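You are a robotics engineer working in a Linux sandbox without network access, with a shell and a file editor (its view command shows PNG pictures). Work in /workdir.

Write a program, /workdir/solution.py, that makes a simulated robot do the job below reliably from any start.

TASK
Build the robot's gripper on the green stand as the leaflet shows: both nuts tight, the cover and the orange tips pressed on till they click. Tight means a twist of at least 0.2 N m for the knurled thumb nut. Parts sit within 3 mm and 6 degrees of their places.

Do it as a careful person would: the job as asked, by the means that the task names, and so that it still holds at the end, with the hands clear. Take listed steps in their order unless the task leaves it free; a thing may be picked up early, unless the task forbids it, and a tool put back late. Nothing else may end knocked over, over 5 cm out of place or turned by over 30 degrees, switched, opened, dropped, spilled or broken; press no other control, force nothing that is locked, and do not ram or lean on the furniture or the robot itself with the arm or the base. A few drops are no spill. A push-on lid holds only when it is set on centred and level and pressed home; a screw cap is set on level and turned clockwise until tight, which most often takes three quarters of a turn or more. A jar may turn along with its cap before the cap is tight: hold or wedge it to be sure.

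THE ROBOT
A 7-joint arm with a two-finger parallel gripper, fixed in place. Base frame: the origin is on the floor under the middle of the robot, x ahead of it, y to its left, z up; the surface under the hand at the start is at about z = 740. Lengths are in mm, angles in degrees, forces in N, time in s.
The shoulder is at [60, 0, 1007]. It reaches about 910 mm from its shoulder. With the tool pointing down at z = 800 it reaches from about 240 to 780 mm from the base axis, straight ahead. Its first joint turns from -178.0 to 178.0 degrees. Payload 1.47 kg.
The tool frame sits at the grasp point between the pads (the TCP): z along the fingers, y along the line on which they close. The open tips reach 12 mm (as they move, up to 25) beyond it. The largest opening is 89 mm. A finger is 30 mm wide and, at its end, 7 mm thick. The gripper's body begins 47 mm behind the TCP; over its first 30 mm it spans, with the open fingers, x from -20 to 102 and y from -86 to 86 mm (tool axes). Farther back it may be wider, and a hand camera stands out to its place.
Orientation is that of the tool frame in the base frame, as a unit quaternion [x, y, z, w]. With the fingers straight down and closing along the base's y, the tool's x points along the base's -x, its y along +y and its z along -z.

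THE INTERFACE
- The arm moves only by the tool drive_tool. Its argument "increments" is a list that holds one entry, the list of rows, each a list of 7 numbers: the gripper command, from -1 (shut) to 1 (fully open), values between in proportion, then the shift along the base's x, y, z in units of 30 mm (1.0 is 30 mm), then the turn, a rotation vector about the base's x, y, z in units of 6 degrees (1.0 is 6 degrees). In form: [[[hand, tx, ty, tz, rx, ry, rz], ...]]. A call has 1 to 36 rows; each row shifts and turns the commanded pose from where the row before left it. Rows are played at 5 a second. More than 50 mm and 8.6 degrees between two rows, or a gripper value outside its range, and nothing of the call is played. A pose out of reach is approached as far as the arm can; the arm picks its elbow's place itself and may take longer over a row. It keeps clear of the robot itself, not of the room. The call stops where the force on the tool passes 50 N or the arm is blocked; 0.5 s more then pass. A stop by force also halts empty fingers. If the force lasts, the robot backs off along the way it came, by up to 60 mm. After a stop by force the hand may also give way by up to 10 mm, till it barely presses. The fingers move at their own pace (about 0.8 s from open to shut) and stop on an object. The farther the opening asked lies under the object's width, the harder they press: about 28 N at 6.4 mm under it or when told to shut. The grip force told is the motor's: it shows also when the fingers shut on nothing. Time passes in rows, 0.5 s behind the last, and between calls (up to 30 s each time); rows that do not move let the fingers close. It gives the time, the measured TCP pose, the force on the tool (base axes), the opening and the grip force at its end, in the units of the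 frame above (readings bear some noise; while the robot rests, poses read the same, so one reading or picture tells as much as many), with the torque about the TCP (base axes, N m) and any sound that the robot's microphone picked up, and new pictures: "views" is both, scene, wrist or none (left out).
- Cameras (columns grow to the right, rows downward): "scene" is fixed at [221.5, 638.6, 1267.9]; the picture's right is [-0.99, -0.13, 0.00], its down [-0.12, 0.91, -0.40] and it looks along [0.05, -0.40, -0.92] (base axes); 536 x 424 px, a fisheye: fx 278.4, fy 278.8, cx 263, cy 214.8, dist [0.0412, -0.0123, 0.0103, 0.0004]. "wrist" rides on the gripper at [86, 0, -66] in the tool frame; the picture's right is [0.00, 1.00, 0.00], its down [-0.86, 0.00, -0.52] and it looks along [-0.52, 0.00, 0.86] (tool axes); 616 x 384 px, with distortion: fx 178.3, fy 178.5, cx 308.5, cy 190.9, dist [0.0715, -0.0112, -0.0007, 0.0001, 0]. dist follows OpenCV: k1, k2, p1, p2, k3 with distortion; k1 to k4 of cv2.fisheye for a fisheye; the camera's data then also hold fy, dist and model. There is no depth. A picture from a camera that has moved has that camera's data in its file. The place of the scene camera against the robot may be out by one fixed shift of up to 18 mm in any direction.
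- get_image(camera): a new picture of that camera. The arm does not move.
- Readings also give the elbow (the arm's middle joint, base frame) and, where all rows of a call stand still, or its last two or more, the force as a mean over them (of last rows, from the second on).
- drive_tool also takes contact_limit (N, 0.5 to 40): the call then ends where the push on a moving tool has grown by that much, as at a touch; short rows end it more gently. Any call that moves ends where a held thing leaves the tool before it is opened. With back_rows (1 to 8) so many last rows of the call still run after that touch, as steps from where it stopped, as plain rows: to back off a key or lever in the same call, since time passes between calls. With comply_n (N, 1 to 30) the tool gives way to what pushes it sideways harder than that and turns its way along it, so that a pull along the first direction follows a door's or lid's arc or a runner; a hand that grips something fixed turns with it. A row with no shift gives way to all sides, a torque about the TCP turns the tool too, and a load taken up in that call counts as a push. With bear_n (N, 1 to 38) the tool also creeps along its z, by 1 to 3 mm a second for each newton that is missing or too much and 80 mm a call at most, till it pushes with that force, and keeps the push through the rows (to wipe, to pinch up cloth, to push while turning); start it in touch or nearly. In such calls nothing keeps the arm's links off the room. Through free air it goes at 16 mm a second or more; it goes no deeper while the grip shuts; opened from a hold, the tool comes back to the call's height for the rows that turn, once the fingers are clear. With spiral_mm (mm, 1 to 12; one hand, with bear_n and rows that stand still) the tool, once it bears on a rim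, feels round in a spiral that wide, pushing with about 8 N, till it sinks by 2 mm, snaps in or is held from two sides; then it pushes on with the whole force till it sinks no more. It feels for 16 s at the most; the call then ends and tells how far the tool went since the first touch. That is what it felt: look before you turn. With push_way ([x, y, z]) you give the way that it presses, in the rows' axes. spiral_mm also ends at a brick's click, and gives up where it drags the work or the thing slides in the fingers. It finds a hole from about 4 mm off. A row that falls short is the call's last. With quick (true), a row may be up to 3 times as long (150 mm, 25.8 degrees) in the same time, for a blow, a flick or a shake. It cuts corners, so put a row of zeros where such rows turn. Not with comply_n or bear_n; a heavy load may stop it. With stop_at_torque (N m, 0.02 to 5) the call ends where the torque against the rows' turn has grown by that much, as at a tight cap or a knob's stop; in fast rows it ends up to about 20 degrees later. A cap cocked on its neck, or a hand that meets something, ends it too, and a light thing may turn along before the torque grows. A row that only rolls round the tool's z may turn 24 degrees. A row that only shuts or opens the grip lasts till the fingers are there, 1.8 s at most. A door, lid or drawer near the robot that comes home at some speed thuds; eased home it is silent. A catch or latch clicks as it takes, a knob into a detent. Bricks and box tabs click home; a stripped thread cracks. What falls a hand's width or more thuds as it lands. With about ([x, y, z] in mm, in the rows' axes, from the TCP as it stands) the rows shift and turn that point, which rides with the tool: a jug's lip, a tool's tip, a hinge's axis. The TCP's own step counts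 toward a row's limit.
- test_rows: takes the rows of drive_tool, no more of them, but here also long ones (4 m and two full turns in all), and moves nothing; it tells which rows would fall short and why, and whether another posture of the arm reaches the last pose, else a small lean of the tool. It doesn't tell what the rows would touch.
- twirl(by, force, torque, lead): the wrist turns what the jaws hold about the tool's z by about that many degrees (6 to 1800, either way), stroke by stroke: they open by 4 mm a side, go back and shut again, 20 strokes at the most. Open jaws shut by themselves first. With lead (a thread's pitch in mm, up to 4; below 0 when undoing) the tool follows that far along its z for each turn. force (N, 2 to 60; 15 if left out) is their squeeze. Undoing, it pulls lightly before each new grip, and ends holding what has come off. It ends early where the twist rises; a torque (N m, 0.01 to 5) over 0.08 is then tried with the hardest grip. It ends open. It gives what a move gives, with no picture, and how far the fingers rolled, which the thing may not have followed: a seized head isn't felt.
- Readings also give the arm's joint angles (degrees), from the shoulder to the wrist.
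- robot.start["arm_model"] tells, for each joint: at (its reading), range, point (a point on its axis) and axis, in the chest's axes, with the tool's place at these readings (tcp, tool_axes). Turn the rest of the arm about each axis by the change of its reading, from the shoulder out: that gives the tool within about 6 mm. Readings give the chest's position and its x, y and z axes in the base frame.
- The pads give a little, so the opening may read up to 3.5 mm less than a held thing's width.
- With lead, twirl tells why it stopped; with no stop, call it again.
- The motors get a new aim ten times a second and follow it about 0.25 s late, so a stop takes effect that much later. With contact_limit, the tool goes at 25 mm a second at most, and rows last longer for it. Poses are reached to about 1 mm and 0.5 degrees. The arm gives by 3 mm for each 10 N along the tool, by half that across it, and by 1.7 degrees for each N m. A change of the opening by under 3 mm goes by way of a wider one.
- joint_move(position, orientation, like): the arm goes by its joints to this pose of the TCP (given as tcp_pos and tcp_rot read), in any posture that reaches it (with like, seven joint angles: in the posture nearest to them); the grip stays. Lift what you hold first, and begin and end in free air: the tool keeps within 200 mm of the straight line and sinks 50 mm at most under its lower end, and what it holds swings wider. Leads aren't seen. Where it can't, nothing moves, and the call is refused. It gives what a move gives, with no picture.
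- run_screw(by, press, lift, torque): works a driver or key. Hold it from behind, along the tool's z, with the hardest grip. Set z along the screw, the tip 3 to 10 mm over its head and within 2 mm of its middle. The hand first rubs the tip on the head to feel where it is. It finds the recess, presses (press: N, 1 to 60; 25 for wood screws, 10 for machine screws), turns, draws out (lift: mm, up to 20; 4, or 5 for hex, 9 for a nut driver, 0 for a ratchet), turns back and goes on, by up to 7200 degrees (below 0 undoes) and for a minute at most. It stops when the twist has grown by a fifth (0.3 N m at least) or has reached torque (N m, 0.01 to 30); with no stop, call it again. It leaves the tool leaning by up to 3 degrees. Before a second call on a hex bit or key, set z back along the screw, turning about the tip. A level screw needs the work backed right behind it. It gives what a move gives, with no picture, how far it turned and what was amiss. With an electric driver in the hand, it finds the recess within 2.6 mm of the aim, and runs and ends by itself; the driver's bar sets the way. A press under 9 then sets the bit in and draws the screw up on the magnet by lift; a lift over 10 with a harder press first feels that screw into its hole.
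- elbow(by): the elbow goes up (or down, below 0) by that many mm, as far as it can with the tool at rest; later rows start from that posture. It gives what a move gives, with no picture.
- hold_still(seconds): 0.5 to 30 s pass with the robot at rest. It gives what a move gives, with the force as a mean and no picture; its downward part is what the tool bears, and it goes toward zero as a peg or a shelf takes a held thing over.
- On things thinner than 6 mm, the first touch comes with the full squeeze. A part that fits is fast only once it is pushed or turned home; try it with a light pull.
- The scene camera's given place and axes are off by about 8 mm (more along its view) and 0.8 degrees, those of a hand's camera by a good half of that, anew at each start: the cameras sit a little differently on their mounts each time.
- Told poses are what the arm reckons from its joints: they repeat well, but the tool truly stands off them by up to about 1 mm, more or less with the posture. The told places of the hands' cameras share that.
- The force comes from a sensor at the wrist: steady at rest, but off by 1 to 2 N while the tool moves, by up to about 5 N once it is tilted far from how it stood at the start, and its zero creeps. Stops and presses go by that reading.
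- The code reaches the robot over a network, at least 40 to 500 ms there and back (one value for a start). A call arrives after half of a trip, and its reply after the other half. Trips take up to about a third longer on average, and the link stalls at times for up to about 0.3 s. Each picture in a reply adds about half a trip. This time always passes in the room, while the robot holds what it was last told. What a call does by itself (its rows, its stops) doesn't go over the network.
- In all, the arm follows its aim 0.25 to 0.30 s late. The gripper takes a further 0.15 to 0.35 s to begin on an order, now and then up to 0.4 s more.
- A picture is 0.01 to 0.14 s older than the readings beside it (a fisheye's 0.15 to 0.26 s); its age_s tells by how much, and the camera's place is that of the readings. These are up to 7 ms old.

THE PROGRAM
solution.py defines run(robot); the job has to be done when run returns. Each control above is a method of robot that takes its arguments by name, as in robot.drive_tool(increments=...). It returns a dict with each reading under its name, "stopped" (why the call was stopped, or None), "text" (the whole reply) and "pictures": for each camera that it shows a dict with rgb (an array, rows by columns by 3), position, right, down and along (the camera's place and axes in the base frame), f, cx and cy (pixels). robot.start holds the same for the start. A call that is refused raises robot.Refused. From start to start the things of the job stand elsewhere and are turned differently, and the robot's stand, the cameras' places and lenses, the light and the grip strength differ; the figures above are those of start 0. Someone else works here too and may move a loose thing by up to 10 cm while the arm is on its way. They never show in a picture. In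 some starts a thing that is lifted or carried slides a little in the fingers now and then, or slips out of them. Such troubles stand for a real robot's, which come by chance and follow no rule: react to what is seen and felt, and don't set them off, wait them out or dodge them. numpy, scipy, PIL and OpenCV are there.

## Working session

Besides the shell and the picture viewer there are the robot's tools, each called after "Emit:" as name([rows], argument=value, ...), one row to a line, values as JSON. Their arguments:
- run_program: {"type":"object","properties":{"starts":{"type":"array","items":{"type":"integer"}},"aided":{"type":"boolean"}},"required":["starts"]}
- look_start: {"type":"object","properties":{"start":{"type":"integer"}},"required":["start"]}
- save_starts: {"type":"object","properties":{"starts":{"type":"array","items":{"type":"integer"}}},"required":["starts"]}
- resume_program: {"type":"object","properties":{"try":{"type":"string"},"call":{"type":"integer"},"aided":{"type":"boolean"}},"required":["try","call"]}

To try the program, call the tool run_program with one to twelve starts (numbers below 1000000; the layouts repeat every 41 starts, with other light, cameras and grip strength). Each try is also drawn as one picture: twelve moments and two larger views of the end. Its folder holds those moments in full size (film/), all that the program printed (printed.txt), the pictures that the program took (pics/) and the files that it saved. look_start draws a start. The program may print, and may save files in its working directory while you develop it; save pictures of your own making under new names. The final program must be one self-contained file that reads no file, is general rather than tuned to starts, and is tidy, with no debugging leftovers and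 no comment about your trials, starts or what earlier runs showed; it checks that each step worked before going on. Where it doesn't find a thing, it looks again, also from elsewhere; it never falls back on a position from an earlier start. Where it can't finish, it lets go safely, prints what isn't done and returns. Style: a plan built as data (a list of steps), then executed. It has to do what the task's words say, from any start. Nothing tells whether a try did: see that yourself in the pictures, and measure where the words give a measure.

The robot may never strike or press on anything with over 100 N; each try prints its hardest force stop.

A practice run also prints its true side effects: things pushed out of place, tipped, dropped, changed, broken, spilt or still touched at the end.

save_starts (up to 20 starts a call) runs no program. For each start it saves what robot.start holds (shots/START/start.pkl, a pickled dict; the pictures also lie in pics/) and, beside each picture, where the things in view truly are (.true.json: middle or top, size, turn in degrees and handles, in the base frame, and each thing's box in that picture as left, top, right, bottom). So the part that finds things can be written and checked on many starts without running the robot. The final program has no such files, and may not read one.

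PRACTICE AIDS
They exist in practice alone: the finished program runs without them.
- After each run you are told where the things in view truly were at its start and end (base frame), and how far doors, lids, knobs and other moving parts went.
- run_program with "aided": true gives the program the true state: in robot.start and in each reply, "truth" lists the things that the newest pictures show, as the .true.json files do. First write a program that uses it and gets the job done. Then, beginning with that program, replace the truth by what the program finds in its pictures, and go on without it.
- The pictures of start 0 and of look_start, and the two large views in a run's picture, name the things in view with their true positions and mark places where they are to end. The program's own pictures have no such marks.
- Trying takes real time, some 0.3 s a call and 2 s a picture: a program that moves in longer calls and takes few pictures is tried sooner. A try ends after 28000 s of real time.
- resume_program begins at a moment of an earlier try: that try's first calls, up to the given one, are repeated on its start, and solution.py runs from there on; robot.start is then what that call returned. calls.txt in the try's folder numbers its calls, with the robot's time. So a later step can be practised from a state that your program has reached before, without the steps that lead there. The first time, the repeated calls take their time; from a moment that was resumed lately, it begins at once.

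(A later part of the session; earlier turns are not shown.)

```bash
cd /workdir/dev; cat g_bench.py
```

```text
from f_parts import *
# ---------------------------------------------------------------- the bench

SURE = 0.3      # the share of a thing's edges that pictures must confirm


@dataclass(eq=False)
class Thing:
    shape: Shape
    pose: np.ndarray
    kind: Kind = None
    loose: bool = False

    @property
    def middle(self):
        return carried(self.pose, self.shape.middle)

    def distance(self, points):
        return self.shape.distance(carried(inverse(self.pose), points))

    def covers(self, ground, margin):
        """Which points of the bench top lie under this thing or within a margin of it."""
        covered = norm(ground - self.middle) < self.shape.radius + 20
        covered[covered] = np.minimum(*(self.distance(ground[covered] + z * UP) for z in (6, 16))) < margin
        return covered


def best_patches(yaws, step, layers):
    """The cells and yaws at which rectangles collect most of their maps; layers are (map, half size, centre)."""
    reach = int(max(norm(np.add(half, np.abs(centre))) for _, half, centre in layers) / step) + 1
    offsets = ground_grid(*[np.arange(-reach, reach + 1) * step] * 2)
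    scores = []
    for yaw in yaws:
        local = carried(level(yaw=-yaw), offsets)[..., :2]
        scores.append(sum(cv2.filter2D(np.float32(values), -1, np.float32((np.abs(local - centre) < half).all(-1)),
                                       borderType=cv2.BORDER_CONSTANT) for values, half, centre in layers))
    best, turn = np.max(scores, axis=0), np.argmax(scores, axis=0)
    peaks = sorted(zip(*np.nonzero(best == ndimage.maximum_filter(best, 11))), key=lambda cell: -best[cell])
    return [(cell, yaws[turn[cell]]) for cell in peaks[:4]]


def find_stand(view):
    """How clearly one picture shows the stand, and the stand's pose."""
    grid = ground_grid(*[np.arange(-700, 701, 5.0)] * 2) + [*view.eye[:2], TABLE + 15]
    green, wood, grey = (view.shows(colour, grid) * 1.0 for colour in ("green", "wood", "grey"))
    near_green = cv2.boxFilter(green, -1, (51, 51), normalize=False) > 25
    layers = [(2 * green - 2.5 * wood - ~near_green, (125, 50), (0, 0)), (0.1 * grey - 2 * green, (100, 28), (0, 0)),
              (0.5 * wood, (145, 70), (0, 0))]
    sightings = []
    for cell, yaw in best_patches(range(0, 180, 4), 5, layers):
        where = refine(STAND, scan(STAND, level(z=TABLE), [view], grid[cell], 24, 3, yaw + np.arange(-8, 9, 2)), [view])
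        share, length = support(STAND, where, [view])
        sightings.append((near_green[cell] * share * length / (length + 150), where))
    return max(sightings, key=lambda pair: pair[0])


def nearest_views(views, point, count):
    """The pictures that show a point best."""
    around = point + 20 * np.array([[0, 0, 0], [1, 0, 0], [-1, 0, 0], [0, 1, 0], [0, -1, 0]])

    def merit(view):
        sight = view.eye - point
        return view.open[view.cells(view.project(around))].mean() ** 2 * sight[2] / norm(sight) ** 2

    return sorted(views, key=merit, reverse=True)[:count]


class Bench:
    """What stands where. Its frame is the stand's, with y pointing away from the robot."""
    CELL = 4.0

    def __init__(self, stand):
        self.frame = stand
        self.things = [Thing(STAND, stand)]
        self.room = []
        self.local = ground_grid(np.arange(-720, 721, self.CELL), np.arange(-400, 481, self.CELL))
        self.grid = carried(stand, self.local)
        self.top = self.bare = np.ones(self.grid.shape[:2], bool)

    def map_room(self, views):
        """Finds the leaflet and the bench's edges; beyond its ends and its back, walls are assumed."""
        wood = np.any([view.shows("wood", self.grid) for view in views], axis=0)
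        self.bare = ndimage.binary_opening(wood, iterations=2)
        x, y = self.local[..., 0], self.local[..., 1]
        left, right = x[0, self.bare.sum(0) > 30][[0, -1]]
        front, back = y[self.bare.sum(1) > 30, 0][[0, -1]]
        covered = np.where(self.bare, -1.0, 1.0) * (y > 10) * (np.abs(x) < 400) * ~self.things[0].covers(self.grid, 4)
        layers = [(2 * covered, (210, 16), (0, 16)), (-covered, (230, 26), (0, 6))]
        cell, yaw = best_patches(range(-20, 21), self.CELL, layers)[0]
        leaflet = scan(LEAFLET, level(z=TABLE), views, self.grid[cell], 24, 2, bearing(self.frame[:, 0]) + yaw + np.arange(-2, 2.1))
        walls = (level(left, 0, 0, 180), level(right), level(0, back, 0, 90))
        self.room = [Thing(LEAFLET, refine(LEAFLET, leaflet, views))] + [Thing(WALL, self.frame @ wall) for wall in walls]
        self.top = (y > front) & ~np.any([thing.covers(self.grid, 0) for thing in self.room], axis=0)

    def clearance(self, points, ignore=None, limit=30.0):
        """How far points stay from everything above the bench top, up to a limit."""
        least, low, high = limit, points.min(0), points.max(0)
        for thing in self.things + self.room:
            if thing is not ignore and norm(thing.middle - thing.middle.clip(low, high)) < thing.shape.radius + least:
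                local = carried(inverse(thing.pose), points)
                near = local[(np.abs(local - thing.shape.middle) < thing.shape.size / 2 + least).all(1)]
                if len(near):
                    least = max(0.0, min(least, thing.shape.distance(near).min()))
        return least

    def parts(self, kind):
        return [thing for thing in self.things if thing.kind is kind]

    def neighbours(self, point, ignore=None):
        return [thing for thing in self.things
                if thing is not ignore and norm(thing.middle - point) < thing.shape.radius + 60]

    def around(self, point, radius):
        return norm((self.grid - point)[..., :2]) < radius

    def cell(self, points):
        index = np.round((carried(inverse(self.frame), points) - self.local[0, 0]) / self.CELL).astype(int)
        return index[..., 1].clip(0, len(self.grid) - 1), index[..., 0].clip(0, len(self.grid[0]) - 1)

    def colour_share(self, views, colour, points, free):
        """For each point, the share of the pictures that show a colour there in front of free bench top."""
        hits, total = 0, 0.1
        for view in views:
            sight = view.eye - points
            behind = points - sight * (points[:, 2:] - TABLE) / sight[:, 2:]
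            cells = view.cells(view.project(points))
            weight = view.open[cells] * free[self.cell(behind)] * (sight[:, 2] / norm(sight)) ** 3
            hits, total = hits + weight * view.colours[colour][cells], total + weight
        return hits / total

    def seeds(self, kind, views, area, heights):
        """Places in an area, outside the known things, where the kind's colour gathers; the likeliest first."""
        free = self.top & ~np.any([thing.covers(self.grid, 4) for thing in self.things], axis=0)
        area = area & free
        blur = (4 if kind.colour == "grey" else kind.shape.size[:2].min() / 4) / self.CELL
        score = np.zeros(area.shape)
        for height in heights:
            layer = np.zeros(area.shape)
            layer[area] = self.colour_share(views, kind.colour, self.grid[area] + height * UP, free)
            score = np.maximum(score, cv2.GaussianBlur(layer, (0, 0), blur))
        peaks = (score == ndimage.maximum_filter(score, 9)) & (score > 0.25)
        prominence = score - 0.6 * cv2.GaussianBlur(score, (0, 0), 5 * blur)
        return list(self.grid[peaks][np.argsort(-prominence[peaks])][:16 if kind.colour == "grey" else 5])

    def rate(self, kind, where, views, freedom=None, ignore=None, reaches=(4, 3, 2, 2)):
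        """Fits a kind near a pose; gives the support that the pictures lend it, and the pose."""
        views = nearest_views(views, carried(where, kind.shape.middle), 5)
        others = self.neighbours(where[:3, 3], ignore)
        freedom = freedom or (FLAT if kind.symmetry or 5 < tilt_of(where) < 175 else SLIDE)
        where = refine(kind.shape, where, views, freedom, reaches, others)
        share, length = support(kind.shape, where, views, others)
        return share * length / (length + 30), where

    def has_room(self, kind, where):
        inner = carried(where, kind.shape.filling[:100])
        others = [thing for thing in self.neighbours(where[:3, 3]) if (kind, thing.kind) != (DOWEL, HOLDER)]
        return all(np.mean(thing.distance(inner) < -1.5) < 0.04 for thing in others + self.room)

    def candidates(self, kind, views, seeds, rests):
        """The rated poses of a kind about some places, in each of some resting poses."""
        rated = []
        for seed, rest in product(seeds, rests):
            near = nearest_views(views, seed + 20 * UP, 4)
            period = kind.symmetry if abs(rest[2, 2]) > 0.99 else 360
            yaws = np.arange(0, period or 1, min(12, 220 / kind.shape.radius))
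            half = np.clip(0.7 * kind.shape.radius, 15, 40)
            rated.append(self.rate(kind, scan(kind.shape, raised(rest, seed[2]), near, seed, half, 2.5, yaws), views))
        return rated

    def adopt(self, kind, count, rated, least):
        """Enters the well supported candidates that do not overlap, up to a count; gives the new things."""
        found = []
        for score, where in sorted(rated, key=lambda pair: -pair[0]):
            if len(found) < count and score > least and self.has_room(kind, where):
                found.append(Thing(kind.shape, where, kind, loose=True))
                self.things.append(found[-1])
        return found

    def search(self, kind, count, views, area, rests, least=SURE):
        """Finds up to so many things of a kind on an area of the bench top."""
        heights = {top + rest[2, 3] if rest[2, 2] > 0.99 else round(carried(rest, kind.shape.middle)[2])
                   for rest in rests for top in kind.tops}
        seeds = self.seeds(kind, views, area, heights)
        return self.adopt(kind, count, self.candidates(kind, views, seeds, rests), least)

    def search_holder(self, count, views):
        seats = [holder.pose @ seat for holder in self.parts(HOLDER) for seat in DOWEL_SEATS]
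        return self.adopt(DOWEL, count, [self.rate(DOWEL, seat, views) for seat in seats], SURE)

    def prop_cover(self):
        """Enters the rest that a raised cover lies on."""
        for cover in self.parts(COVER):
            if cover.loose and tilt_of(cover.pose) < 3 and cover.pose[2, 3] > TABLE + 8:
                self.things.append(Thing(COVER_REST, raised(cover.pose, -COVER.lift)))

    def recover(self, kind, views, area, least):
        """Finds one part that has been moved or has fallen, however it lies."""
        rests = resting_poses(kind)
        if kind is DOWEL:
            self.things = [thing for thing in self.things
                           if thing.kind is not HOLDER or not area[self.cell(thing.middle)]
                           or self.relocate(thing, views)[0] > SURE]
            if not self.parts(HOLDER):
                self.search(HOLDER, 1, views, area, rests[:1])
            if self.search_holder(1, views):
                return True
        found = self.search(kind, 1, views, area, rests + [level(z=kind.lift)] * (kind.lift > 0), least)
        if kind is COVER:
            self.prop_cover()
        return found

    def relocate(self, part, views):
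        """The support for a known part in new pictures, and its corrected pose."""
        return self.rate(part.kind, part.pose, views, ignore=part)

    def free_spots(self, part, shoulder):
        """Bare places within easy reach that leave room around a part; the best first."""
        taken = np.any([thing.covers(self.grid, 0) for thing in self.things if thing is not part], axis=0)
        room = ndimage.distance_transform_edt(self.top & (self.bare | part.covers(self.grid, 9)) & ~taken) * self.CELL
        merit = (np.minimum(room - part.shape.radius, 55) - 0.03 * norm(self.grid - part.middle)
                 - 0.5 * (np.abs(norm((self.grid - shoulder)[..., :2]) - 500) - 130).clip(0))
        peaks = merit == ndimage.maximum_filter(merit, 15)
        return self.grid[peaks][np.argsort(-merit[peaks])][:5]
```

```bash
cd /workdir/dev; cat b_shapes.py c_hand.py f_parts.py
```

```text
from a_geom import *
# ---------------------------------------------------------------- shapes

def span(x0, x1, y0, y1):
    return np.array([[x0, y0], [x1, y0], [x1, y1], [x0, y1]], float)


def oblong(length, width, x=0.0):
    return span(x - length / 2, x + length / 2, -width / 2, width / 2)


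def disc(radius, x=0.0, y=0.0, corners=24):
    angles = np.arange(corners) * 2 * np.pi / corners
    return np.column_stack([x + radius * np.cos(angles), y + radius * np.sin(angles)])


def at_height(outline, z):
    return np.column_stack([outline, np.full(len(outline), float(z))])


class Shape:
    """A rigid thing as sample points on its edges and as convex solids, with the origin in the middle of its foot."""

    def __init__(self, step=2.5):
        self.step = step
        self.samples = np.zeros((0, 9))     # point, tangent, and the wall's normal for a round wall's outline
        self.solids = []
        self.planes = []

    def line(self, a, b, wall=(0, 0, 0)):
        a, b = np.asarray(a, float), np.asarray(b, float)
        count = max(1, round(norm(b - a) / self.step))
        points = a + np.outer((np.arange(count) + 0.5) / count, b - a)
        rest = np.tile([*(b - a) / count, *wall], (count, 1))
        self.samples = np.vstack([self.samples, np.hstack([points, rest])])
        return self

    def loop(self, outline, z):
        corners = at_height(outline, z)
        for a, b in zip(corners, np.roll(corners, -1, 0)):
            self.line(a, b)
        return self

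    def circle(self, radius, z, x=0.0, y=0.0):
        count = max(12, round(2 * np.pi * radius / self.step))
        ring = disc(1, corners=count)
        tangents = at_height(ring[:, ::-1] * [-1, 1] * 2 * np.pi * radius / count, 0)
        rows = np.hstack([at_height(ring * radius + [x, y], z), tangents, 0 * tangents])
        self.samples = np.vstack([self.samples, rows])
        return self

    def solid(self, outline, z0, z1, top=None):
        corners = np.vstack([at_height(outline, z0), at_height(outline if top is None else top, z1)])
        self.solids.append(corners)
        self.planes.append(np.unique(ConvexHull(corners).equations.round(5), axis=0))
        return self

    def uprights(self, outline, z0, z1, top=None):
        for a, b in zip(at_height(outline, z0), at_height(outline if top is None else top, z1)):
            self.line(a, b)
        return self

    def block(self, outline, z0, z1):
        return self.loop(outline, z0).loop(outline, z1).uprights(outline, z0, z1).solid(outline, z0, z1)

    def barrel(self, radius, z0, z1, x=0.0, y=0.0):
        for u, v in disc(1, corners=48):
            self.line((x + radius * u, y + radius * v, z0), (x + radius * u, y + radius * v, z1), (u, v, 0))
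        return self.solid(disc(radius, x, y, 16), z0, z1)

    def cylinder(self, radius, z0, z1):
        return self.barrel(radius, z0, z1).circle(radius, z0).circle(radius, z1)

    def finish(self):
        self.points, self.tangents, self.walls = np.hsplit(self.samples, 3)
        self.corners = np.vstack(self.solids)
        low, high = self.corners.min(0), self.corners.max(0)
        self.middle = (low + high) / 2
        self.size = high - low
        self.radius = norm(self.corners - self.middle).max()
        cloud = np.random.default_rng(0).uniform(low, high, (3000, 3))
        self.filling = cloud[self.distance(cloud) < 0]
        return self

    def distance(self, points):
        """About how far points in the shape's frame are outside it."""
        return np.min([(points @ planes[:, :3].T + planes[:, 3]).max(-1) for planes in self.planes], axis=0)

    def hides(self, points, eye):
        """Which points lie behind this shape as seen from the eye, all in the shape's frame."""
        hidden = np.zeros(len(points), bool)
        for planes in self.planes:
            out = points @ planes[:, :3].T + planes[:, 3] + 0.4
            rate = (eye - points) @ planes[:, :3].T
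            crossing = -out / np.where(rate == 0, 1e-9, rate)
            hidden |= np.where(rate < 0, crossing, 0).max(1).clip(0) < np.where(rate >= 0, crossing, 1).min(1)
        return hidden

    def shown(self, eye):
        """Indices of the edge samples that an eye in the shape's frame sees."""
        sight = (eye - self.points)[:, :2]
        index = np.flatnonzero(np.abs((sight * self.walls[:, :2]).sum(1)) <= 0.066 * norm(sight))
        return index[~self.hides(self.points[index], eye)]


def stand_shape():
    shape = Shape(4).block(oblong(249, 99), 0, 15).block(oblong(204.4, 60.3), 15, 29.8).circle(14.2, 29.8)
    for side in (-1, 1):
        shape.circle(6.3, 29.8, 36 * side).barrel(3.8, 29.8, 47, 85 * side)
    return shape.finish()


def dowel_shape():
    return Shape(2).barrel(6, 1.5, 32.5).circle(4.6, 0).circle(4.6, 34).solid(disc(4.6, corners=8), 0, 34).finish()


def ring_shape():
    return Shape().barrel(14, 0, 28).circle(14, 0.6).circle(14, 27).circle(9, 0).circle(9, 28).finish()


def housing_shape():
    body, pocket = oblong(114, 56), oblong(104, 44)
    shape = Shape(3.5).loop(body, 0).loop(body, 40).uprights(body, 0, 40).solid(body, 0, 26)
    shape.loop(pocket, 40).loop(pocket, 26).barrel(4, 26, 46).circle(3.5, 46.5)
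    for side in (-1, 1):
        shape.solid(span(-57, 57, 22 * side, 28 * side), 0, 40).solid(span(52 * side, 57 * side, -28, 28), 0, 40)
        shape.block(span(57 * side, 100 * side, -16, 16), 0, 10).circle(4.7, 10, 85 * side)
    return shape.finish()


def nut_shape():
    return Shape().cylinder(12.75, 16, 36).barrel(7.8, 0, 16).circle(7.8, 0).circle(4, 0).finish()


def pinion_shape():
    return Shape(2).cylinder(9.5, 0, 13).circle(4.1, 0).circle(4.1, 13).finish()


def jaw_shape():
    foot = np.array([[50, -21.3], [50, -10.3], [12, -10.3], [12, 21.3], [-12, 21.3], [-12, -21.3]])
    post, cap = oblong(16, 20), oblong(13, 17)
    shape = Shape().loop(foot, 0).loop(foot, 13).uprights(foot, 0, 13)
    shape.solid(span(-12, 50, -21.3, -10.3), 0, 13).solid(oblong(24, 42.6), 0, 13)
    return shape.block(post, 13, 42).loop(cap, 43.5).solid(post, 42, 43.5, cap).finish()


def cover_shape():
    shape = Shape(3.5).block(oblong(114, 56), 0, 8)
    for z in (0, 8):
        shape.loop(oblong(25.2, 21.2, -36), z).loop(oblong(25.2, 21.2, 36), z).circle(4.5, z)
    return shape.finish()


def finger_shape():
    foot, neck, tenon, cap = oblong(26, 30), span(-3, 13, -15, 15), oblong(8, 20, 6), oblong(5.6, 17.6, 6)
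    shape = Shape().loop(foot, 0).loop(oblong(17.5, 21.5), 0).uprights(foot, 0, 26).solid(foot, 0, 26)
    shape.line((-13, -15, 26), (-13, 15, 26)).uprights(foot, 26, 47, neck).loop(neck, 47).solid(foot, 26, 47, neck)
    return shape.block(tenon, 47, 60.8).loop(cap, 62).solid(tenon, 60.8, 62, cap).finish()


def tip_shape():
    return Shape().block(oblong(18, 30), 0, 22).loop(oblong(9, 21), 0).finish()


def holder_shape():
    return Shape(3.5).block(oblong(90, 40), 0, 17).circle(6.3, 17, -24).circle(6.3, 17, 24).finish()


def chuck_shape():
    shape = Shape(4).circle(13, 98).circle(16, 98).circle(19.5, 88).barrel(20, 58, 88).circle(31, 58)
    return shape.solid(disc(32), 0, 58).solid(disc(17), 58, 98).finish()


def leaflet_shape():
    shape = Shape(8).solid(span(-210, 210, 0, 195), 0, 265, span(-210, 210, 150, 160))
    corners = [(-210, 150, 265), (-210, 0, 0), (210, 0, 0), (210, 150, 265)]
    for a, b in zip(corners, corners[1:]):
        shape.line(a, b)
    return shape.finish()


def plain_shape(outline, height, top=None):
    return Shape().solid(outline, 0, height, top).finish()


def skin(solids, step):
    """Points about a step apart on the faces of convex solids."""
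    points = []
    for corners in solids:
        for a, b, c in corners[ConvexHull(corners).simplices]:
            count = int(max(norm(a - b), norm(b - c), norm(c - a)) / step) + 1
            u, v = np.tril_indices(count + 1)
            points.append(a + np.outer(u / count, b - a) + np.outer(v / count, c - b))
    points = np.vstack(points)
    thinned = points[np.unique(np.round(points / (0.7 * step)), axis=0, return_index=True)[1]]
    return np.vstack([thinned, *solids])
from b_shapes import *
# ---------------------------------------------------------------- the hand

WRIST_CAMERA = np.array([86.0, 0.0, -66.0])


def tip_reach(opening):
    """How far the fingertips stand beyond the TCP: the fingers swing on 55 mm links."""
    return np.sqrt(55 ** 2 - (opening / 2 - 9) ** 2) - 30.04


def finger_solids(opening):
    """Convex hulls of the pads and their linkages, in the tool frame."""
    end, inner = tip_reach(opening), opening / 2
    levels = [(0, 15, 0, 7), (33, 16, 0, 14), (48, 19, 0, 27), (70, 20, -2, 38)]
    solids = []
    for side in (-1, 1):
        rings = [at_height(span(-x, x, side * (inner + near), side * (inner + far)), end - back)
                 for back, x, near, far in levels]
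        solids += [np.vstack(pair) for pair in zip(rings, rings[1:])]
        solids.append(np.vstack([rings[-1], at_height(span(-20, 20, 0, side * 50), -95)]))
    return solids


@lru_cache(maxsize=None)
def hand_points(opening):
    """Points on the fingers, palm, camera and wrist, in the tool frame."""
    body = Shape().solid(span(-20, 38, -52, 52), -77, -47).solid(oblong(76, 104), -150, -77)
    body.solid(span(38, 102, -45, 45), -110, -47).solid(disc(46, corners=12), -300, -150)
    return np.vstack([skin(finger_solids(opening), 6), skin(body.solids, 13)])


@lru_cache(maxsize=None)
def hand_corners(opening):
    return hand_points(opening)[ConvexHull(hand_points(opening)).vertices]
from e_arm import *
# ---------------------------------------------------------------- the parts and the plan

@dataclass(frozen=True)
class Grip:
    """Two faces of a part to pinch, turned from its y axis; the heights of the pinch and of the fingertips."""
    turn: tuple
    width: float
    pinch: float
    tips: float


ACROSS, ALONG, ENDWISE = (0, 0, 0), (0, 0, 90), (90, 0, 0)


@dataclass(eq=False)
class Kind:
    name: str
    shape: Shape
    colour: str
    tops: tuple                 # heights of the faces that show its colour from above
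    symmetry: int               # it looks the same after this many degrees; 0 if it is round
    grips: tuple = ()
    reversible: bool = False    # it may be used upside down
    mirror: bool = False        # its sides are so shiny that they hardly show
    lift: float = 0.0           # how high above the bench it is laid out


DOWEL = Kind("dowel pin", dowel_shape(), "grey", (34,), 0,
             (Grip(ACROSS, 12, 26, 18), Grip(ENDWISE, 34, 17, 13)), reversible=True, mirror=True)
RING = Kind("centring ring", ring_shape(), "brass", (14, 28), 0,
            (Grip(ACROSS, 28, 22, 17), Grip(ENDWISE, 28, 14, 7)), reversible=True)
HOUSING = Kind("housing", housing_shape(), "black", (10, 26), 180, (Grip(ACROSS, 56, 28, 15),))
NUT = Kind("thumb nut", nut_shape(), "grey", (36,), 0,
           (Grip(ACROSS, 25.5, 32, 27.5), Grip(ACROSS, 25.5, 24, 18), Grip(ENDWISE, 36, 18, 11)))
PINION = Kind("pinion", pinion_shape(), "brass", (13,), 0,
              (Grip(ACROSS, 20, 8, 2.5), Grip(ACROSS, 20, 11, 7)), reversible=True)
JAW = Kind("jaw", jaw_shape(), "grey", (13, 43), 360,
           (Grip(ACROSS, 20, 32, 22), Grip(ALONG, 16, 32, 22), Grip(ACROSS, 42.6, 8, 2), Grip(ENDWISE, 43.5, 21.7, 15)))
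COVER = Kind("cover", cover_shape(), "blue", (8,), 180, (Grip(ACROSS, 56, 5, 1.5),), reversible=True, lift=12)
FINGER = Kind("finger", finger_shape(), "grey", (40, 62), 360,
              (Grip(ACROSS, 30, 30, 20), Grip(ALONG, 26, 18, 10), Grip(ACROSS, 30, 40, 33)))
TIP = Kind("orange tip", tip_shape(), "orange", (22,), 180,
           (Grip(ACROSS, 30, 14, 6), Grip(ALONG, 18, 14, 6), Grip(ACROSS, 30, 19, 16.2), Grip(ALONG, 18, 19, 16.2),
            Grip(ENDWISE, 22, 11, 4)))
HOLDER = Kind("dowel block", holder_shape(), "blue", (17,), 180)
CHUCK = Kind("collet chuck", chuck_shape(), "grey", (58, 98), 0)

STAND = stand_shape()
COVER_REST = plain_shape(oblong(42, 72), 11.5)
LEAFLET = leaflet_shape()
WALL = plain_shape(span(2, 400, -2000, 2000), 1000, span(-28, 400, -2000, 2000))
DOWEL_SEATS = (level(-24, 0, 5), level(24, 0, 5))


@dataclass(frozen=True)
class Step:
    """A part's place in the stand's frame, the height at which it first meets the assembly, and how it is fixed."""
    kind: Kind
    place: np.ndarray
    entry: float
    fixing: str = "seat"


PLAN = [
    Step(DOWEL, level(-35.8, 0, 16), 30),
    Step(DOWEL, level(35.8, 0, 16), 30),
    Step(RING, level(0, 0, 16), 30),
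    Step(HOUSING, level(0, 0, 30), 50),
    Step(NUT, level(-85, 0, 40), 48, "screw"),
    Step(NUT, level(85, 0, 40), 48, "screw"),
    Step(PINION, level(0, 0, 56), 76.5),
    Step(JAW, level(-36, 0, 56), 70),
    Step(JAW, level(36, 0, 56, 180), 70),
    Step(COVER, level(0, 0, 70), 99.5, "click"),
    Step(FINGER, level(-36, 0, 81.5), 99.5),
    Step(FINGER, level(36, 0, 81.5, 180), 99.5),
    Step(TIP, level(-30, 0, 129.4), 143.5, "click"),
    Step(TIP, level(30, 0, 129.4), 143.5, "click"),
]


def twins(kind, where, step=15):
    """The poses in which a part looks the same as in this one; a round one is turned in steps."""
    turns = [level(yaw=yaw) for yaw in range(0, 360, kind.symmetry or step)]
    if kind.reversible:
        turns += [turn @ pose(2 * kind.shape.middle * UP, (0, 180, 0)) for turn in turns]
    return where @ np.array(turns)


@lru_cache(maxsize=None)
def resting_poses(kind):
    """The ways in which a part can lie on a level face at height zero, upright first."""
    planes = ConvexHull(kind.shape.corners).equations
    centre = kind.shape.filling.mean(0)
    rests = [np.eye(4)]
    for *normal, offset in planes:
        normal = np.array(normal)
        foot = centre - (normal @ centre + offset) * normal
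        if (planes[:, :3] @ foot + planes[:, 3]).max() > 0.01:
            continue
        if not kind.symmetry:
            normal = np.array([norm(normal[:2]), 0, normal[2]])
        axis = np.cross(normal, -UP) + [0, 1e-9, 0]
        rest = pose(turn=axis / norm(axis) * angle_between(normal, -UP))
        rest[:3, 3] = -carried(rest, kind.shape.middle) * [1, 1, 0] - offset * UP
        if all(angle_between(twin[2, :3], rest[2, :3]) > 20 for other in rests for twin in twins(kind, other)):
            rests.append(rest)
    return rests


@lru_cache(maxsize=None)
def tipped_poses(kind, limit):
    """Poses in which a part stands on an edge of its foot, tipped by up to a limit and so little that it falls back."""
    corners, centre = kind.shape.corners, kind.shape.filling.mean(0)
    poses = []
    for side in range(0, kind.symmetry or 1, 90):
        overhang = ((corners[corners[:, 2] < 0.1] - centre) @ heading(side)).max()
        tipped = pose(turn=heading(side + 90) * min(limit, 0.55 * np.degrees(np.arctan2(overhang, centre[2]))))
        poses.append(raised(tipped, -carried(tipped, corners)[:, 2].min()))
    return poses
```

```bash
cd /workdir/dev; cat d_view.py e_arm.py
```

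```text
from c_hand import *
# ---------------------------------------------------------------- pictures

def chroma(rgb):
    logs = np.log(cv2.GaussianBlur(rgb.astype(np.float32), (0, 0), 1.0) + 6)
    return logs[..., 0] - logs[..., 1], logs[..., 1] - logs[..., 2], logs[..., 1]


def wood_colour(rgb):
    """The warmest of the picture's frequent colours: the bench top, to which all colours are referred."""
    red, yellow, light = chroma(rgb)
    counts = np.histogram2d(red[light > 3.5], yellow[light > 3.5], 200, [[-0.8, 1.2]] * 2)[0]
    counts = cv2.GaussianBlur(counts, (0, 0), 1.2)
    peaks = np.argwhere((counts == ndimage.maximum_filter(counts, 9)) & (counts > 0.04 * counts.max()))
    return peaks[peaks.sum(1).argmax()] * 0.01 - 0.795


class Camera:
    """What all wrist pictures share: the correction of the camera's told place, and the colour of the wood."""

    def __init__(self, picture):
        self.mount = np.eye(4)
        self.calibrated = False
        self.wood = wood_colour(picture["rgb"])


class View:
    """A wrist picture with its maps of edges and colours."""
    BINS = 12

    def __init__(self, reading, camera):
        picture = reading["pictures"]["wrist"]
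        self.camera = camera
        self.rgb = picture["rgb"]
        self.size = np.array(self.rgb.shape[1::-1])
        self.focal = np.array([picture["f"], picture["fy"]])
        self.centre = np.array([picture["cx"], picture["cy"]])
        self.distortion = picture["dist"][:2]
        self.told = pose(picture["position"])
        axes = np.array([picture["right"], picture["down"], picture["along"]]).T
        self.told[:3, :3] = Rotation.from_matrix(axes).as_matrix()
        self.tool = pose(reading["tcp_pos"], Rotation.from_quat(reading["tcp_rot"]).as_rotvec(degrees=True))
        self.opening = reading["grip_width"]
        self.image = np.log(cv2.GaussianBlur(self.rgb.astype(np.float32), (0, 0), 0.7) + 25)
        self.colours = self.classify()
        self.edges = None
        self.mask_hand()

    @property
    def pose(self):
        return self.told @ self.camera.mount

    @property
    def eye(self):
        return self.pose[:3, 3]

    def project(self, points, camera_pose=None):
        camera_pose = self.pose if camera_pose is None else camera_pose
        local = (points - camera_pose[:3, 3]) @ camera_pose[:3, :3]
        flat = local[..., :2] / np.maximum(local[..., 2:], 1.0)
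        r2 = np.minimum((flat ** 2).sum(-1, keepdims=True), 4.5)
        return flat * (1 + self.distortion[0] * r2 + self.distortion[1] * r2 ** 2) * self.focal + self.centre

    def classify(self):
        red, yellow, light = chroma(self.rgb)
        red, yellow = red - self.camera.wood[0], yellow - self.camera.wood[1]
        wood = np.hypot(red, yellow) < 0.075
        neutral = (yellow < -0.1) & (yellow > -0.45) & (np.abs(red - 0.55 * yellow) < 0.1)
        usual = np.median(light[wood]) if wood.any() else light.mean()
        return {"wood": wood,
                "grey": neutral,
                "black": (yellow < -0.1) & (red > -0.3) & (light < usual - 0.5),
                "green": (red < -0.27) & (yellow > -0.3) & (yellow < 0.02),
                "blue": (yellow < -0.42) & (red < -0.25),
                "brass": (yellow > 0.2) & (red > -0.04) & (red < 0.2),
                "orange": (red > 0.22) & (yellow > 0.05)}

    def mask_hand(self):
        covered = np.zeros(self.rgb.shape[:2], np.uint8)
        for solid in finger_solids(self.opening):
            pixels = self.project(carried(self.tool, solid)).clip(-2000, 2000).astype(np.int32)
            cv2.fillConvexPoly(covered, cv2.convexHull(pixels), 1)
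        rim = 5 if self.camera.calibrated else 41
        covered = cv2.dilate(covered, np.ones((rim, rim), np.uint8))
        covered[int(0.87 * self.size[1]):] = covered[:4] = covered[:, :4] = covered[:, -4:] = 1
        self.open = covered == 0
        self.edges = None

    def cells(self, pixels):
        """Row and column indices for pixel positions; those outside fall on the masked border."""
        cells = (pixels + 0.5).clip(0, self.size - 1).astype(np.intp)
        return cells[..., 1], cells[..., 0]

    def shows(self, colour, points):
        cells = self.cells(self.project(points))
        return self.colours[colour][cells] & self.open[cells]

    def edge_maps(self):
        """For each direction of an edge, how clearly one runs at or next to each pixel: -127 (none) to 127."""
        if self.edges is None:
            gx, gy = (cv2.Sobel(self.image, cv2.CV_32F, *order) / 8 for order in ((1, 0), (0, 1)))
            xx, xy, yy = (cv2.GaussianBlur(p.sum(2), (0, 0), 0.7) for p in (gx * gx, gx * gy, gy * gy))
            maps = []
            for angle in np.arange(self.BINS) * np.pi / self.BINS:
                c, s = np.cos(angle), np.sin(angle)
                across = (s * s * xx - 2 * s * c * xy + c * c * yy).clip(0)
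                strength = (np.sqrt(across) - 1.5 * np.sqrt((xx + yy - across).clip(0))).clip(0)
                clear = cv2.GaussianBlur(strength / (strength + 0.035), (0, 0), 0.8)
                maps.append(np.where(self.open, (clear - 0.22) * 160, 0).astype(np.int8))
            self.edges = np.array(maps)
        return self.edges

    def outline(self, shape, where, others=()):
        """The edge samples of a shape that this picture shows: their indices, pixels and pixel tangents."""
        index = shape.shown(carried(inverse(where), self.eye))
        points = carried(where, shape.points[index])
        ahead = (points - self.eye) @ self.pose[:3, 2] > 0.4 * norm(points - self.eye)
        index, points = index[ahead], points[ahead]
        for other in others:
            back = inverse(other.pose)
            free = ~other.shape.hides(carried(back, points), carried(back, self.eye))
            index, points = index[free], points[free]
        pixels = self.project(points)
        return index, pixels, self.project(points + shape.tangents[index] @ where[:3, :3].T) - pixels

    def match(self, shape, where, reach, others=()):
        """The picture's edges within reach of the shape's: sample indices, edge pixels, normals and weights."""
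        index, pixels, tangents = self.outline(shape, where, others)
        keep = self.open[self.cells(pixels)] & (norm(tangents) > 0.25)
        index, pixels, tangents = index[keep], pixels[keep], tangents[keep]
        if len(index) < 3:
            return None
        lengths = norm(tangents)
        tangents = tangents / lengths[:, None]
        normals = tangents[:, ::-1] * [1, -1]
        steps = np.arange(-reach - 1.5, reach + 1.6, 0.5)
        lines = (pixels[:, None] + normals[:, None] * steps[:, None]).astype(np.float32)
        profile = sum(cv2.remap(self.image, lines + np.float32(k * tangents[:, None]), None, cv2.INTER_CUBIC,
                                borderMode=cv2.BORDER_REPLICATE) for k in (-1, 0, 1)) / 3
        slope = norm(profile[:, 2:] - profile[:, :-2])
        inner, steps = slope[:, 1:-1], steps[2:-2]
        peaks = (inner >= slope[:, 2:]) & (inner > slope[:, :-2])
        merit = peaks * np.sqrt(inner) * np.exp(-(steps / reach) ** 2)
        best, rows = merit.argmax(1), np.arange(len(index))
        before, peak, after = (slope[rows, best + k] for k in range(3))
        shift = steps[best] + 0.25 * (before - after) / np.minimum(before - 2 * peak + after, -1e-9)
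        weights = ((peak - 0.02) / 0.08).clip(0, 1) * (merit.max(1) > 0)
        shift = np.where(weights > 0, shift, 0)
        return Match(self, shape.points[index], pixels + normals * shift[:, None], normals, weights, lengths, shift)


class Match:
    """Edge samples of a shape paired with the edges found for them in one picture."""

    def __init__(self, view, points, pixels, normals, weights, lengths, shift):
        self.view, self.points, self.pixels, self.normals = view, points, pixels, normals
        self.weights, self.lengths, self.shift = weights, lengths, shift

    def misses(self, where, mount):
        seen = self.view.project(carried(where, self.points), self.view.told @ mount)
        return ((seen - self.pixels) * self.normals).sum(1) * self.weights


# ---------------------------------------------------------------- fitting shapes to pictures

SLIDE, FLAT, PINCHED, FREE = (0, 1), (0, 1, 5), (0, 2, 4), (0, 1, 2, 3, 4, 5)


def nudged(where, pivot, change, axes=np.eye(4)):
    """A pose shifted and turned about a pivot by six numbers, given in some axes."""
    about = axes.copy()
    about[:3, 3] = pivot
    return about @ pose(change[:3], change[3:]) @ inverse(about) @ where


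def settle(misses, count, scale, stiffness=0.05):
    """Robust Gauss-Newton steps from zero on a function that gives misses in pixels."""
    values = np.zeros(count)
    for _ in range(3):
        now = misses(values)
        slopes = np.column_stack([(misses(values + step) - now) * 100 for step in 0.01 * np.eye(count)])
        weighted = slopes.T / (1 + (now / scale) ** 2)
        values -= np.linalg.solve(weighted @ slopes + stiffness * np.eye(count), weighted @ now + stiffness * values)
    return values


def refine(shape, where, views, freedom=FLAT, reaches=(4, 3, 2, 2), others=(), axes=np.eye(4)):
    """The pose near a given one at which the shape's edges lie on those of the pictures."""
    spread = np.eye(6)[list(freedom)]
    for reach in reaches:
        matches = [m for m in (view.match(shape, where, reach, others) for view in views) if m]
        if not matches:
            break
        pivot = carried(where, shape.middle * [freedom == FREE, freedom == FREE, 1])

        def misses(values):
            trial = nudged(where, pivot, values @ spread, axes)
            return np.concatenate([m.misses(trial, m.view.camera.mount) for m in matches])

        where = nudged(where, pivot, settle(misses, len(freedom), 0.25 * reach) @ spread, axes)
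    return where


def support(shape, where, views, others=()):
    """The share of the shape's visible edges that the pictures confirm, and their length in pixels."""
    matches = [m for m in (view.match(shape, where, 2, others) for view in views) if m]
    length = sum(m.lengths.sum() for m in matches)
    hits = sum((m.lengths * m.weights * np.exp(-(m.shift / 0.9) ** 2)).sum() for m in matches)
    return hits / max(length, 1), length


def best_shifted(shape, poses, views, offsets):
    """Of some poses, each shifted by each of some offsets, the one whose edges the pictures show most clearly."""
    best = (-np.inf, None)
    for where in poses:
        scores = np.zeros(len(offsets))
        for view in views:
            index, pixels, tangents = view.outline(shape, where)
            points = carried(where, shape.points[index])
            slopes = np.stack([view.project(points + axis) - pixels for axis in np.eye(3)], 1)
            rows, columns = view.cells(np.float32(pixels[:, None]) + np.float32(offsets) @ np.float32(slopes))
            bins = np.round(np.arctan2(tangents[:, 1], tangents[:, 0]) / np.pi * View.BINS).astype(int) % View.BINS
            scores += norm(tangents) @ view.edge_maps()[bins[:, None], rows, columns]
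        if scores.max() > best[0]:
            best = (scores.max(), level(*offsets[scores.argmax()]) @ where)
    return best[1]


def scan(shape, rest, views, centre, half, step, yaws):
    """The best pose of a resting shape among the given yaws and a square grid of places."""
    offsets = ground_grid(*[np.arange(-half, half + 0.1, step)] * 2).reshape(-1, 3)
    return best_shifted(shape, [level(*centre[:2], 0, yaw) @ rest for yaw in yaws], views, offsets)


def fit_in_hand(shape, where, view):
    """The pose in which a picture shows a held shape, which may have slid down or turned between the pads."""
    pivot = carried(view.tool, (tip_reach(view.opening) - 4) * UP)
    across = view.tool[:3, 1]
    down = across * across[2] - UP
    poses = [nudged(level(*slide * down) @ where, pivot, [0, 0, 0, *turn * across])
             for slide in range(0, 15, 3) for turn in range(-24, 25, 2)]
    return best_shifted(shape, poses, [view], np.outer(np.arange(-1.5, 1.6, 0.5), down))


def calibrate(shape, where, views):
    """Corrects the camera's mount so that all pictures agree on a fixed shape; gives the shape's pose."""
    camera = views[0].camera
    guesses = [where] * len(views)
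    if not camera.calibrated:
        yaws = bearing(where[:, 0]) + np.arange(-3, 3.1, 1.5)
        guesses = [refine(shape, scan(shape, level(z=TABLE), [view], where[:2, 3], 24, 2, yaws), [view], FREE)
                   for view in views]
    for reach in (3, 4, 3, 2, 2):
        matches = [m for m in (view.match(shape, guess, reach) for view, guess in zip(views, guesses)) if m]

        def trial(values):
            return where @ level(values[0], values[1], 0, values[2]), camera.mount @ pose(values[3:6], values[6:])

        def misses(values):
            return np.concatenate([m.misses(*trial(values)) for m in matches])

        where, camera.mount = trial(settle(misses, 9, 0.25 * reach if camera.calibrated else 5))
        camera.calibrated = True
        guesses = [where] * len(views)
    for view in views:
        view.mask_hand()
    return where
from d_view import *
# ---------------------------------------------------------------- the arm

DOWN = pose(turn=(0, 180, 0))


def tool_pose(at, yaw, lean=(0, 0, 0)):
    """The tool pointing down with its camera opposite the yaw's heading, then leant by a level rotation vector."""
    return pose(at, lean) @ level(yaw=yaw) @ DOWN


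def lean_toward(direction, angle):
    """The lean that swings the fingertips toward a heading."""
    return heading(direction - 90) * angle


def yaw_of(tool):
    return np.degrees(np.arctan2(-tool[..., 1, 0] - tool[..., 0, 1], tool[..., 1, 1] - tool[..., 0, 0]))


def split(tool):
    """The yaw and lean of a tool pose."""
    axis = np.cross(-UP, tool[:3, 2])
    return yaw_of(tool), axis / max(norm(axis), 1e-9) * angle_between(-UP, tool[:3, 2])


class Arm:
    """Moves and readings. Every move is sent as steps from the measured pose."""

    def __init__(self, robot):
        self.robot = robot
        self.reading = robot.start
        self.shoulder = np.array(robot.start["chest position"]) + robot.start["arm_model"]["point"][0]
        self.camera = Camera(robot.start["pictures"]["wrist"])
        self.order = self.opening
        self.clicks = 0

    @property
    def tool(self):
        return pose(self.reading["tcp_pos"], Rotation.from_quat(self.reading["tcp_rot"]).as_rotvec(degrees=True))

    @property
    def opening(self):
        return self.reading["grip_width"]

    @property
    def push(self):
        return self.reading["wrist_force"][2]

    def azimuth(self, point):
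        return bearing(point - self.shoulder)

    def distance(self, point):
        return norm(point[:2] - self.shoulder[:2])

    def spin(self, tool):
        """The last joint's angle for a tool pose, with the elbow up."""
        return wrapped(self.azimuth(tool[..., :3, 3]) - 180 - yaw_of(tool))

    def line(self, start, goal, pace=40.0, twist=7.0, start_spin=None):
        """Evenly spaced poses after the start up to the goal; the wrist turns the way that its joint allows."""
        (yaw0, lean0), (yaw1, lean1) = split(start), split(goal)
        spin0 = self.spin(start)
        if start_spin is not None:
            spin0 = start_spin + wrapped(spin0 - start_spin)
        turn = wrapped(self.azimuth(goal[:3, 3]) - self.azimuth(start[:3, 3])) - self.spin(goal) + spin0
        turn = wrapped(yaw1 - yaw0) + 360 * round((turn - wrapped(yaw1 - yaw0)) / 360)
        shift = goal[:3, 3] - start[:3, 3]
        count = int(max(norm(shift) / pace, (abs(turn) + norm(lean1 - lean0)) / twist)) + 1
        return [tool_pose(start[:3, 3] + shift * t, yaw0 + turn * t, lean0 + (lean1 - lean0) * t)
                for t in np.arange(1, count + 1) / count]

    def wrist(self, tools):
        """Where the wrist joint is for tool poses: behind the tool and off its axis."""
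        at, axis = tools[..., :3, 3], tools[..., :3, 2]
        outward = heading(self.azimuth(at))
        offset = outward - axis * (axis * outward).sum(-1, keepdims=True)
        return at - 247 * axis - 76 * offset / (norm(offset)[..., None] + 1e-9)

    def strain(self, tools):
        """How awkward tool poses are for the arm; infinite where they are not well within reach."""
        wrist = self.wrist(tools)
        stretch, spin = norm(wrist - self.shoulder), np.abs(self.spin(tools))
        lean = angle_between(tools[..., :3, 2], -UP)
        within = (stretch > 168) & (stretch < 628) & (lean < 76) & (spin < 150) & (wrist[..., 2] > TABLE + 75)
        cost = 0.05 * (lean + np.maximum(spin - 105, 0) + np.maximum(stretch - 605, 0)) + 0.004 * spin
        return np.where(within, cost, np.inf)

    def shortfall(self, poses):
        """Which of some poses in a row the robot says it would not reach."""
        tested = poses[::-(len(poses) // 36 + 1)][::-1]
        verdict = self.robot.test_rows(increments=[self.rows(tested)]).get("would fall short", "")
        short = np.zeros(len(tested), bool)
        short[[int(row) - 1 for row in re.findall(r"\d+", verdict.split("(")[0])]] = True
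        return short

    def rows(self, poses):
        grip = float(np.clip(self.order / 44.5 - 1, -1, 1))
        return [[grip, *map(float, (b - a)[:3, 3] / 30), *map(float, turn_of(b @ inverse(a)) / 6)]
                for a, b in zip([self.tool, *poses], poses)]

    def take(self, reading):
        """Takes in a reply; false if the move was stopped."""
        self.reading = reading
        self.clicks += any(sound in str(reading.get("heard")) for sound in ("snap", "click"))
        return not reading["stopped"]

    def follow(self, poses, **options):
        rows = self.rows(poses)
        return all(self.take(self.robot.drive_tool(increments=[rows[first:first + 36]], **options))
                   for first in range(0, len(rows), 36))

    def move(self, goal, pace=40.0, **options):
        return self.follow(self.line(self.tool, goal, pace, start_spin=self.reading["joint angles"][6]), **options)

    def rise(self, height, pace=12.0):
        return self.move(raised(self.tool, height), pace)

    def sink(self, depth, limit, pace=2.5):
        """Goes straight down; false if it met a push of the limit on the way."""
        return self.move(raised(self.tool, -depth), pace, contact_limit=limit)

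    def align(self, goal, point):
        """Takes a pose, and corrects until a point given in the tool frame is where that pose puts it."""
        for attempt in range(5):
            aim = goal.copy()
            askew = norm(turn_of(goal @ inverse(self.tool))) > 0.5
            if not askew:
                aim[:3, :3] = self.tool[:3, :3]
            aim[:3, 3] += carried(goal, point) - carried(aim, point)
            error = (aim - self.tool)[:3, 3]
            if norm(error[:2]) < 0.5 + 0.15 * attempt and abs(error[2]) < 0.9 and (not askew or attempt > 1):
                break
            if not self.move(aim, 10):
                return False
        return norm(carried(goal, point) - carried(self.tool, point)) < 2.5

    def stay(self, rows, **options):
        return self.follow([self.tool] * rows, **options)

    def grip(self, opening):
        self.order = opening
        self.stay(1)

    def look(self):
        self.stay(2, views="wrist")
        return View(self.reading, self.camera)

    def raise_elbow(self):
        try:
            self.take(self.robot.elbow(by=300))
        except self.robot.Refused:
            pass
```

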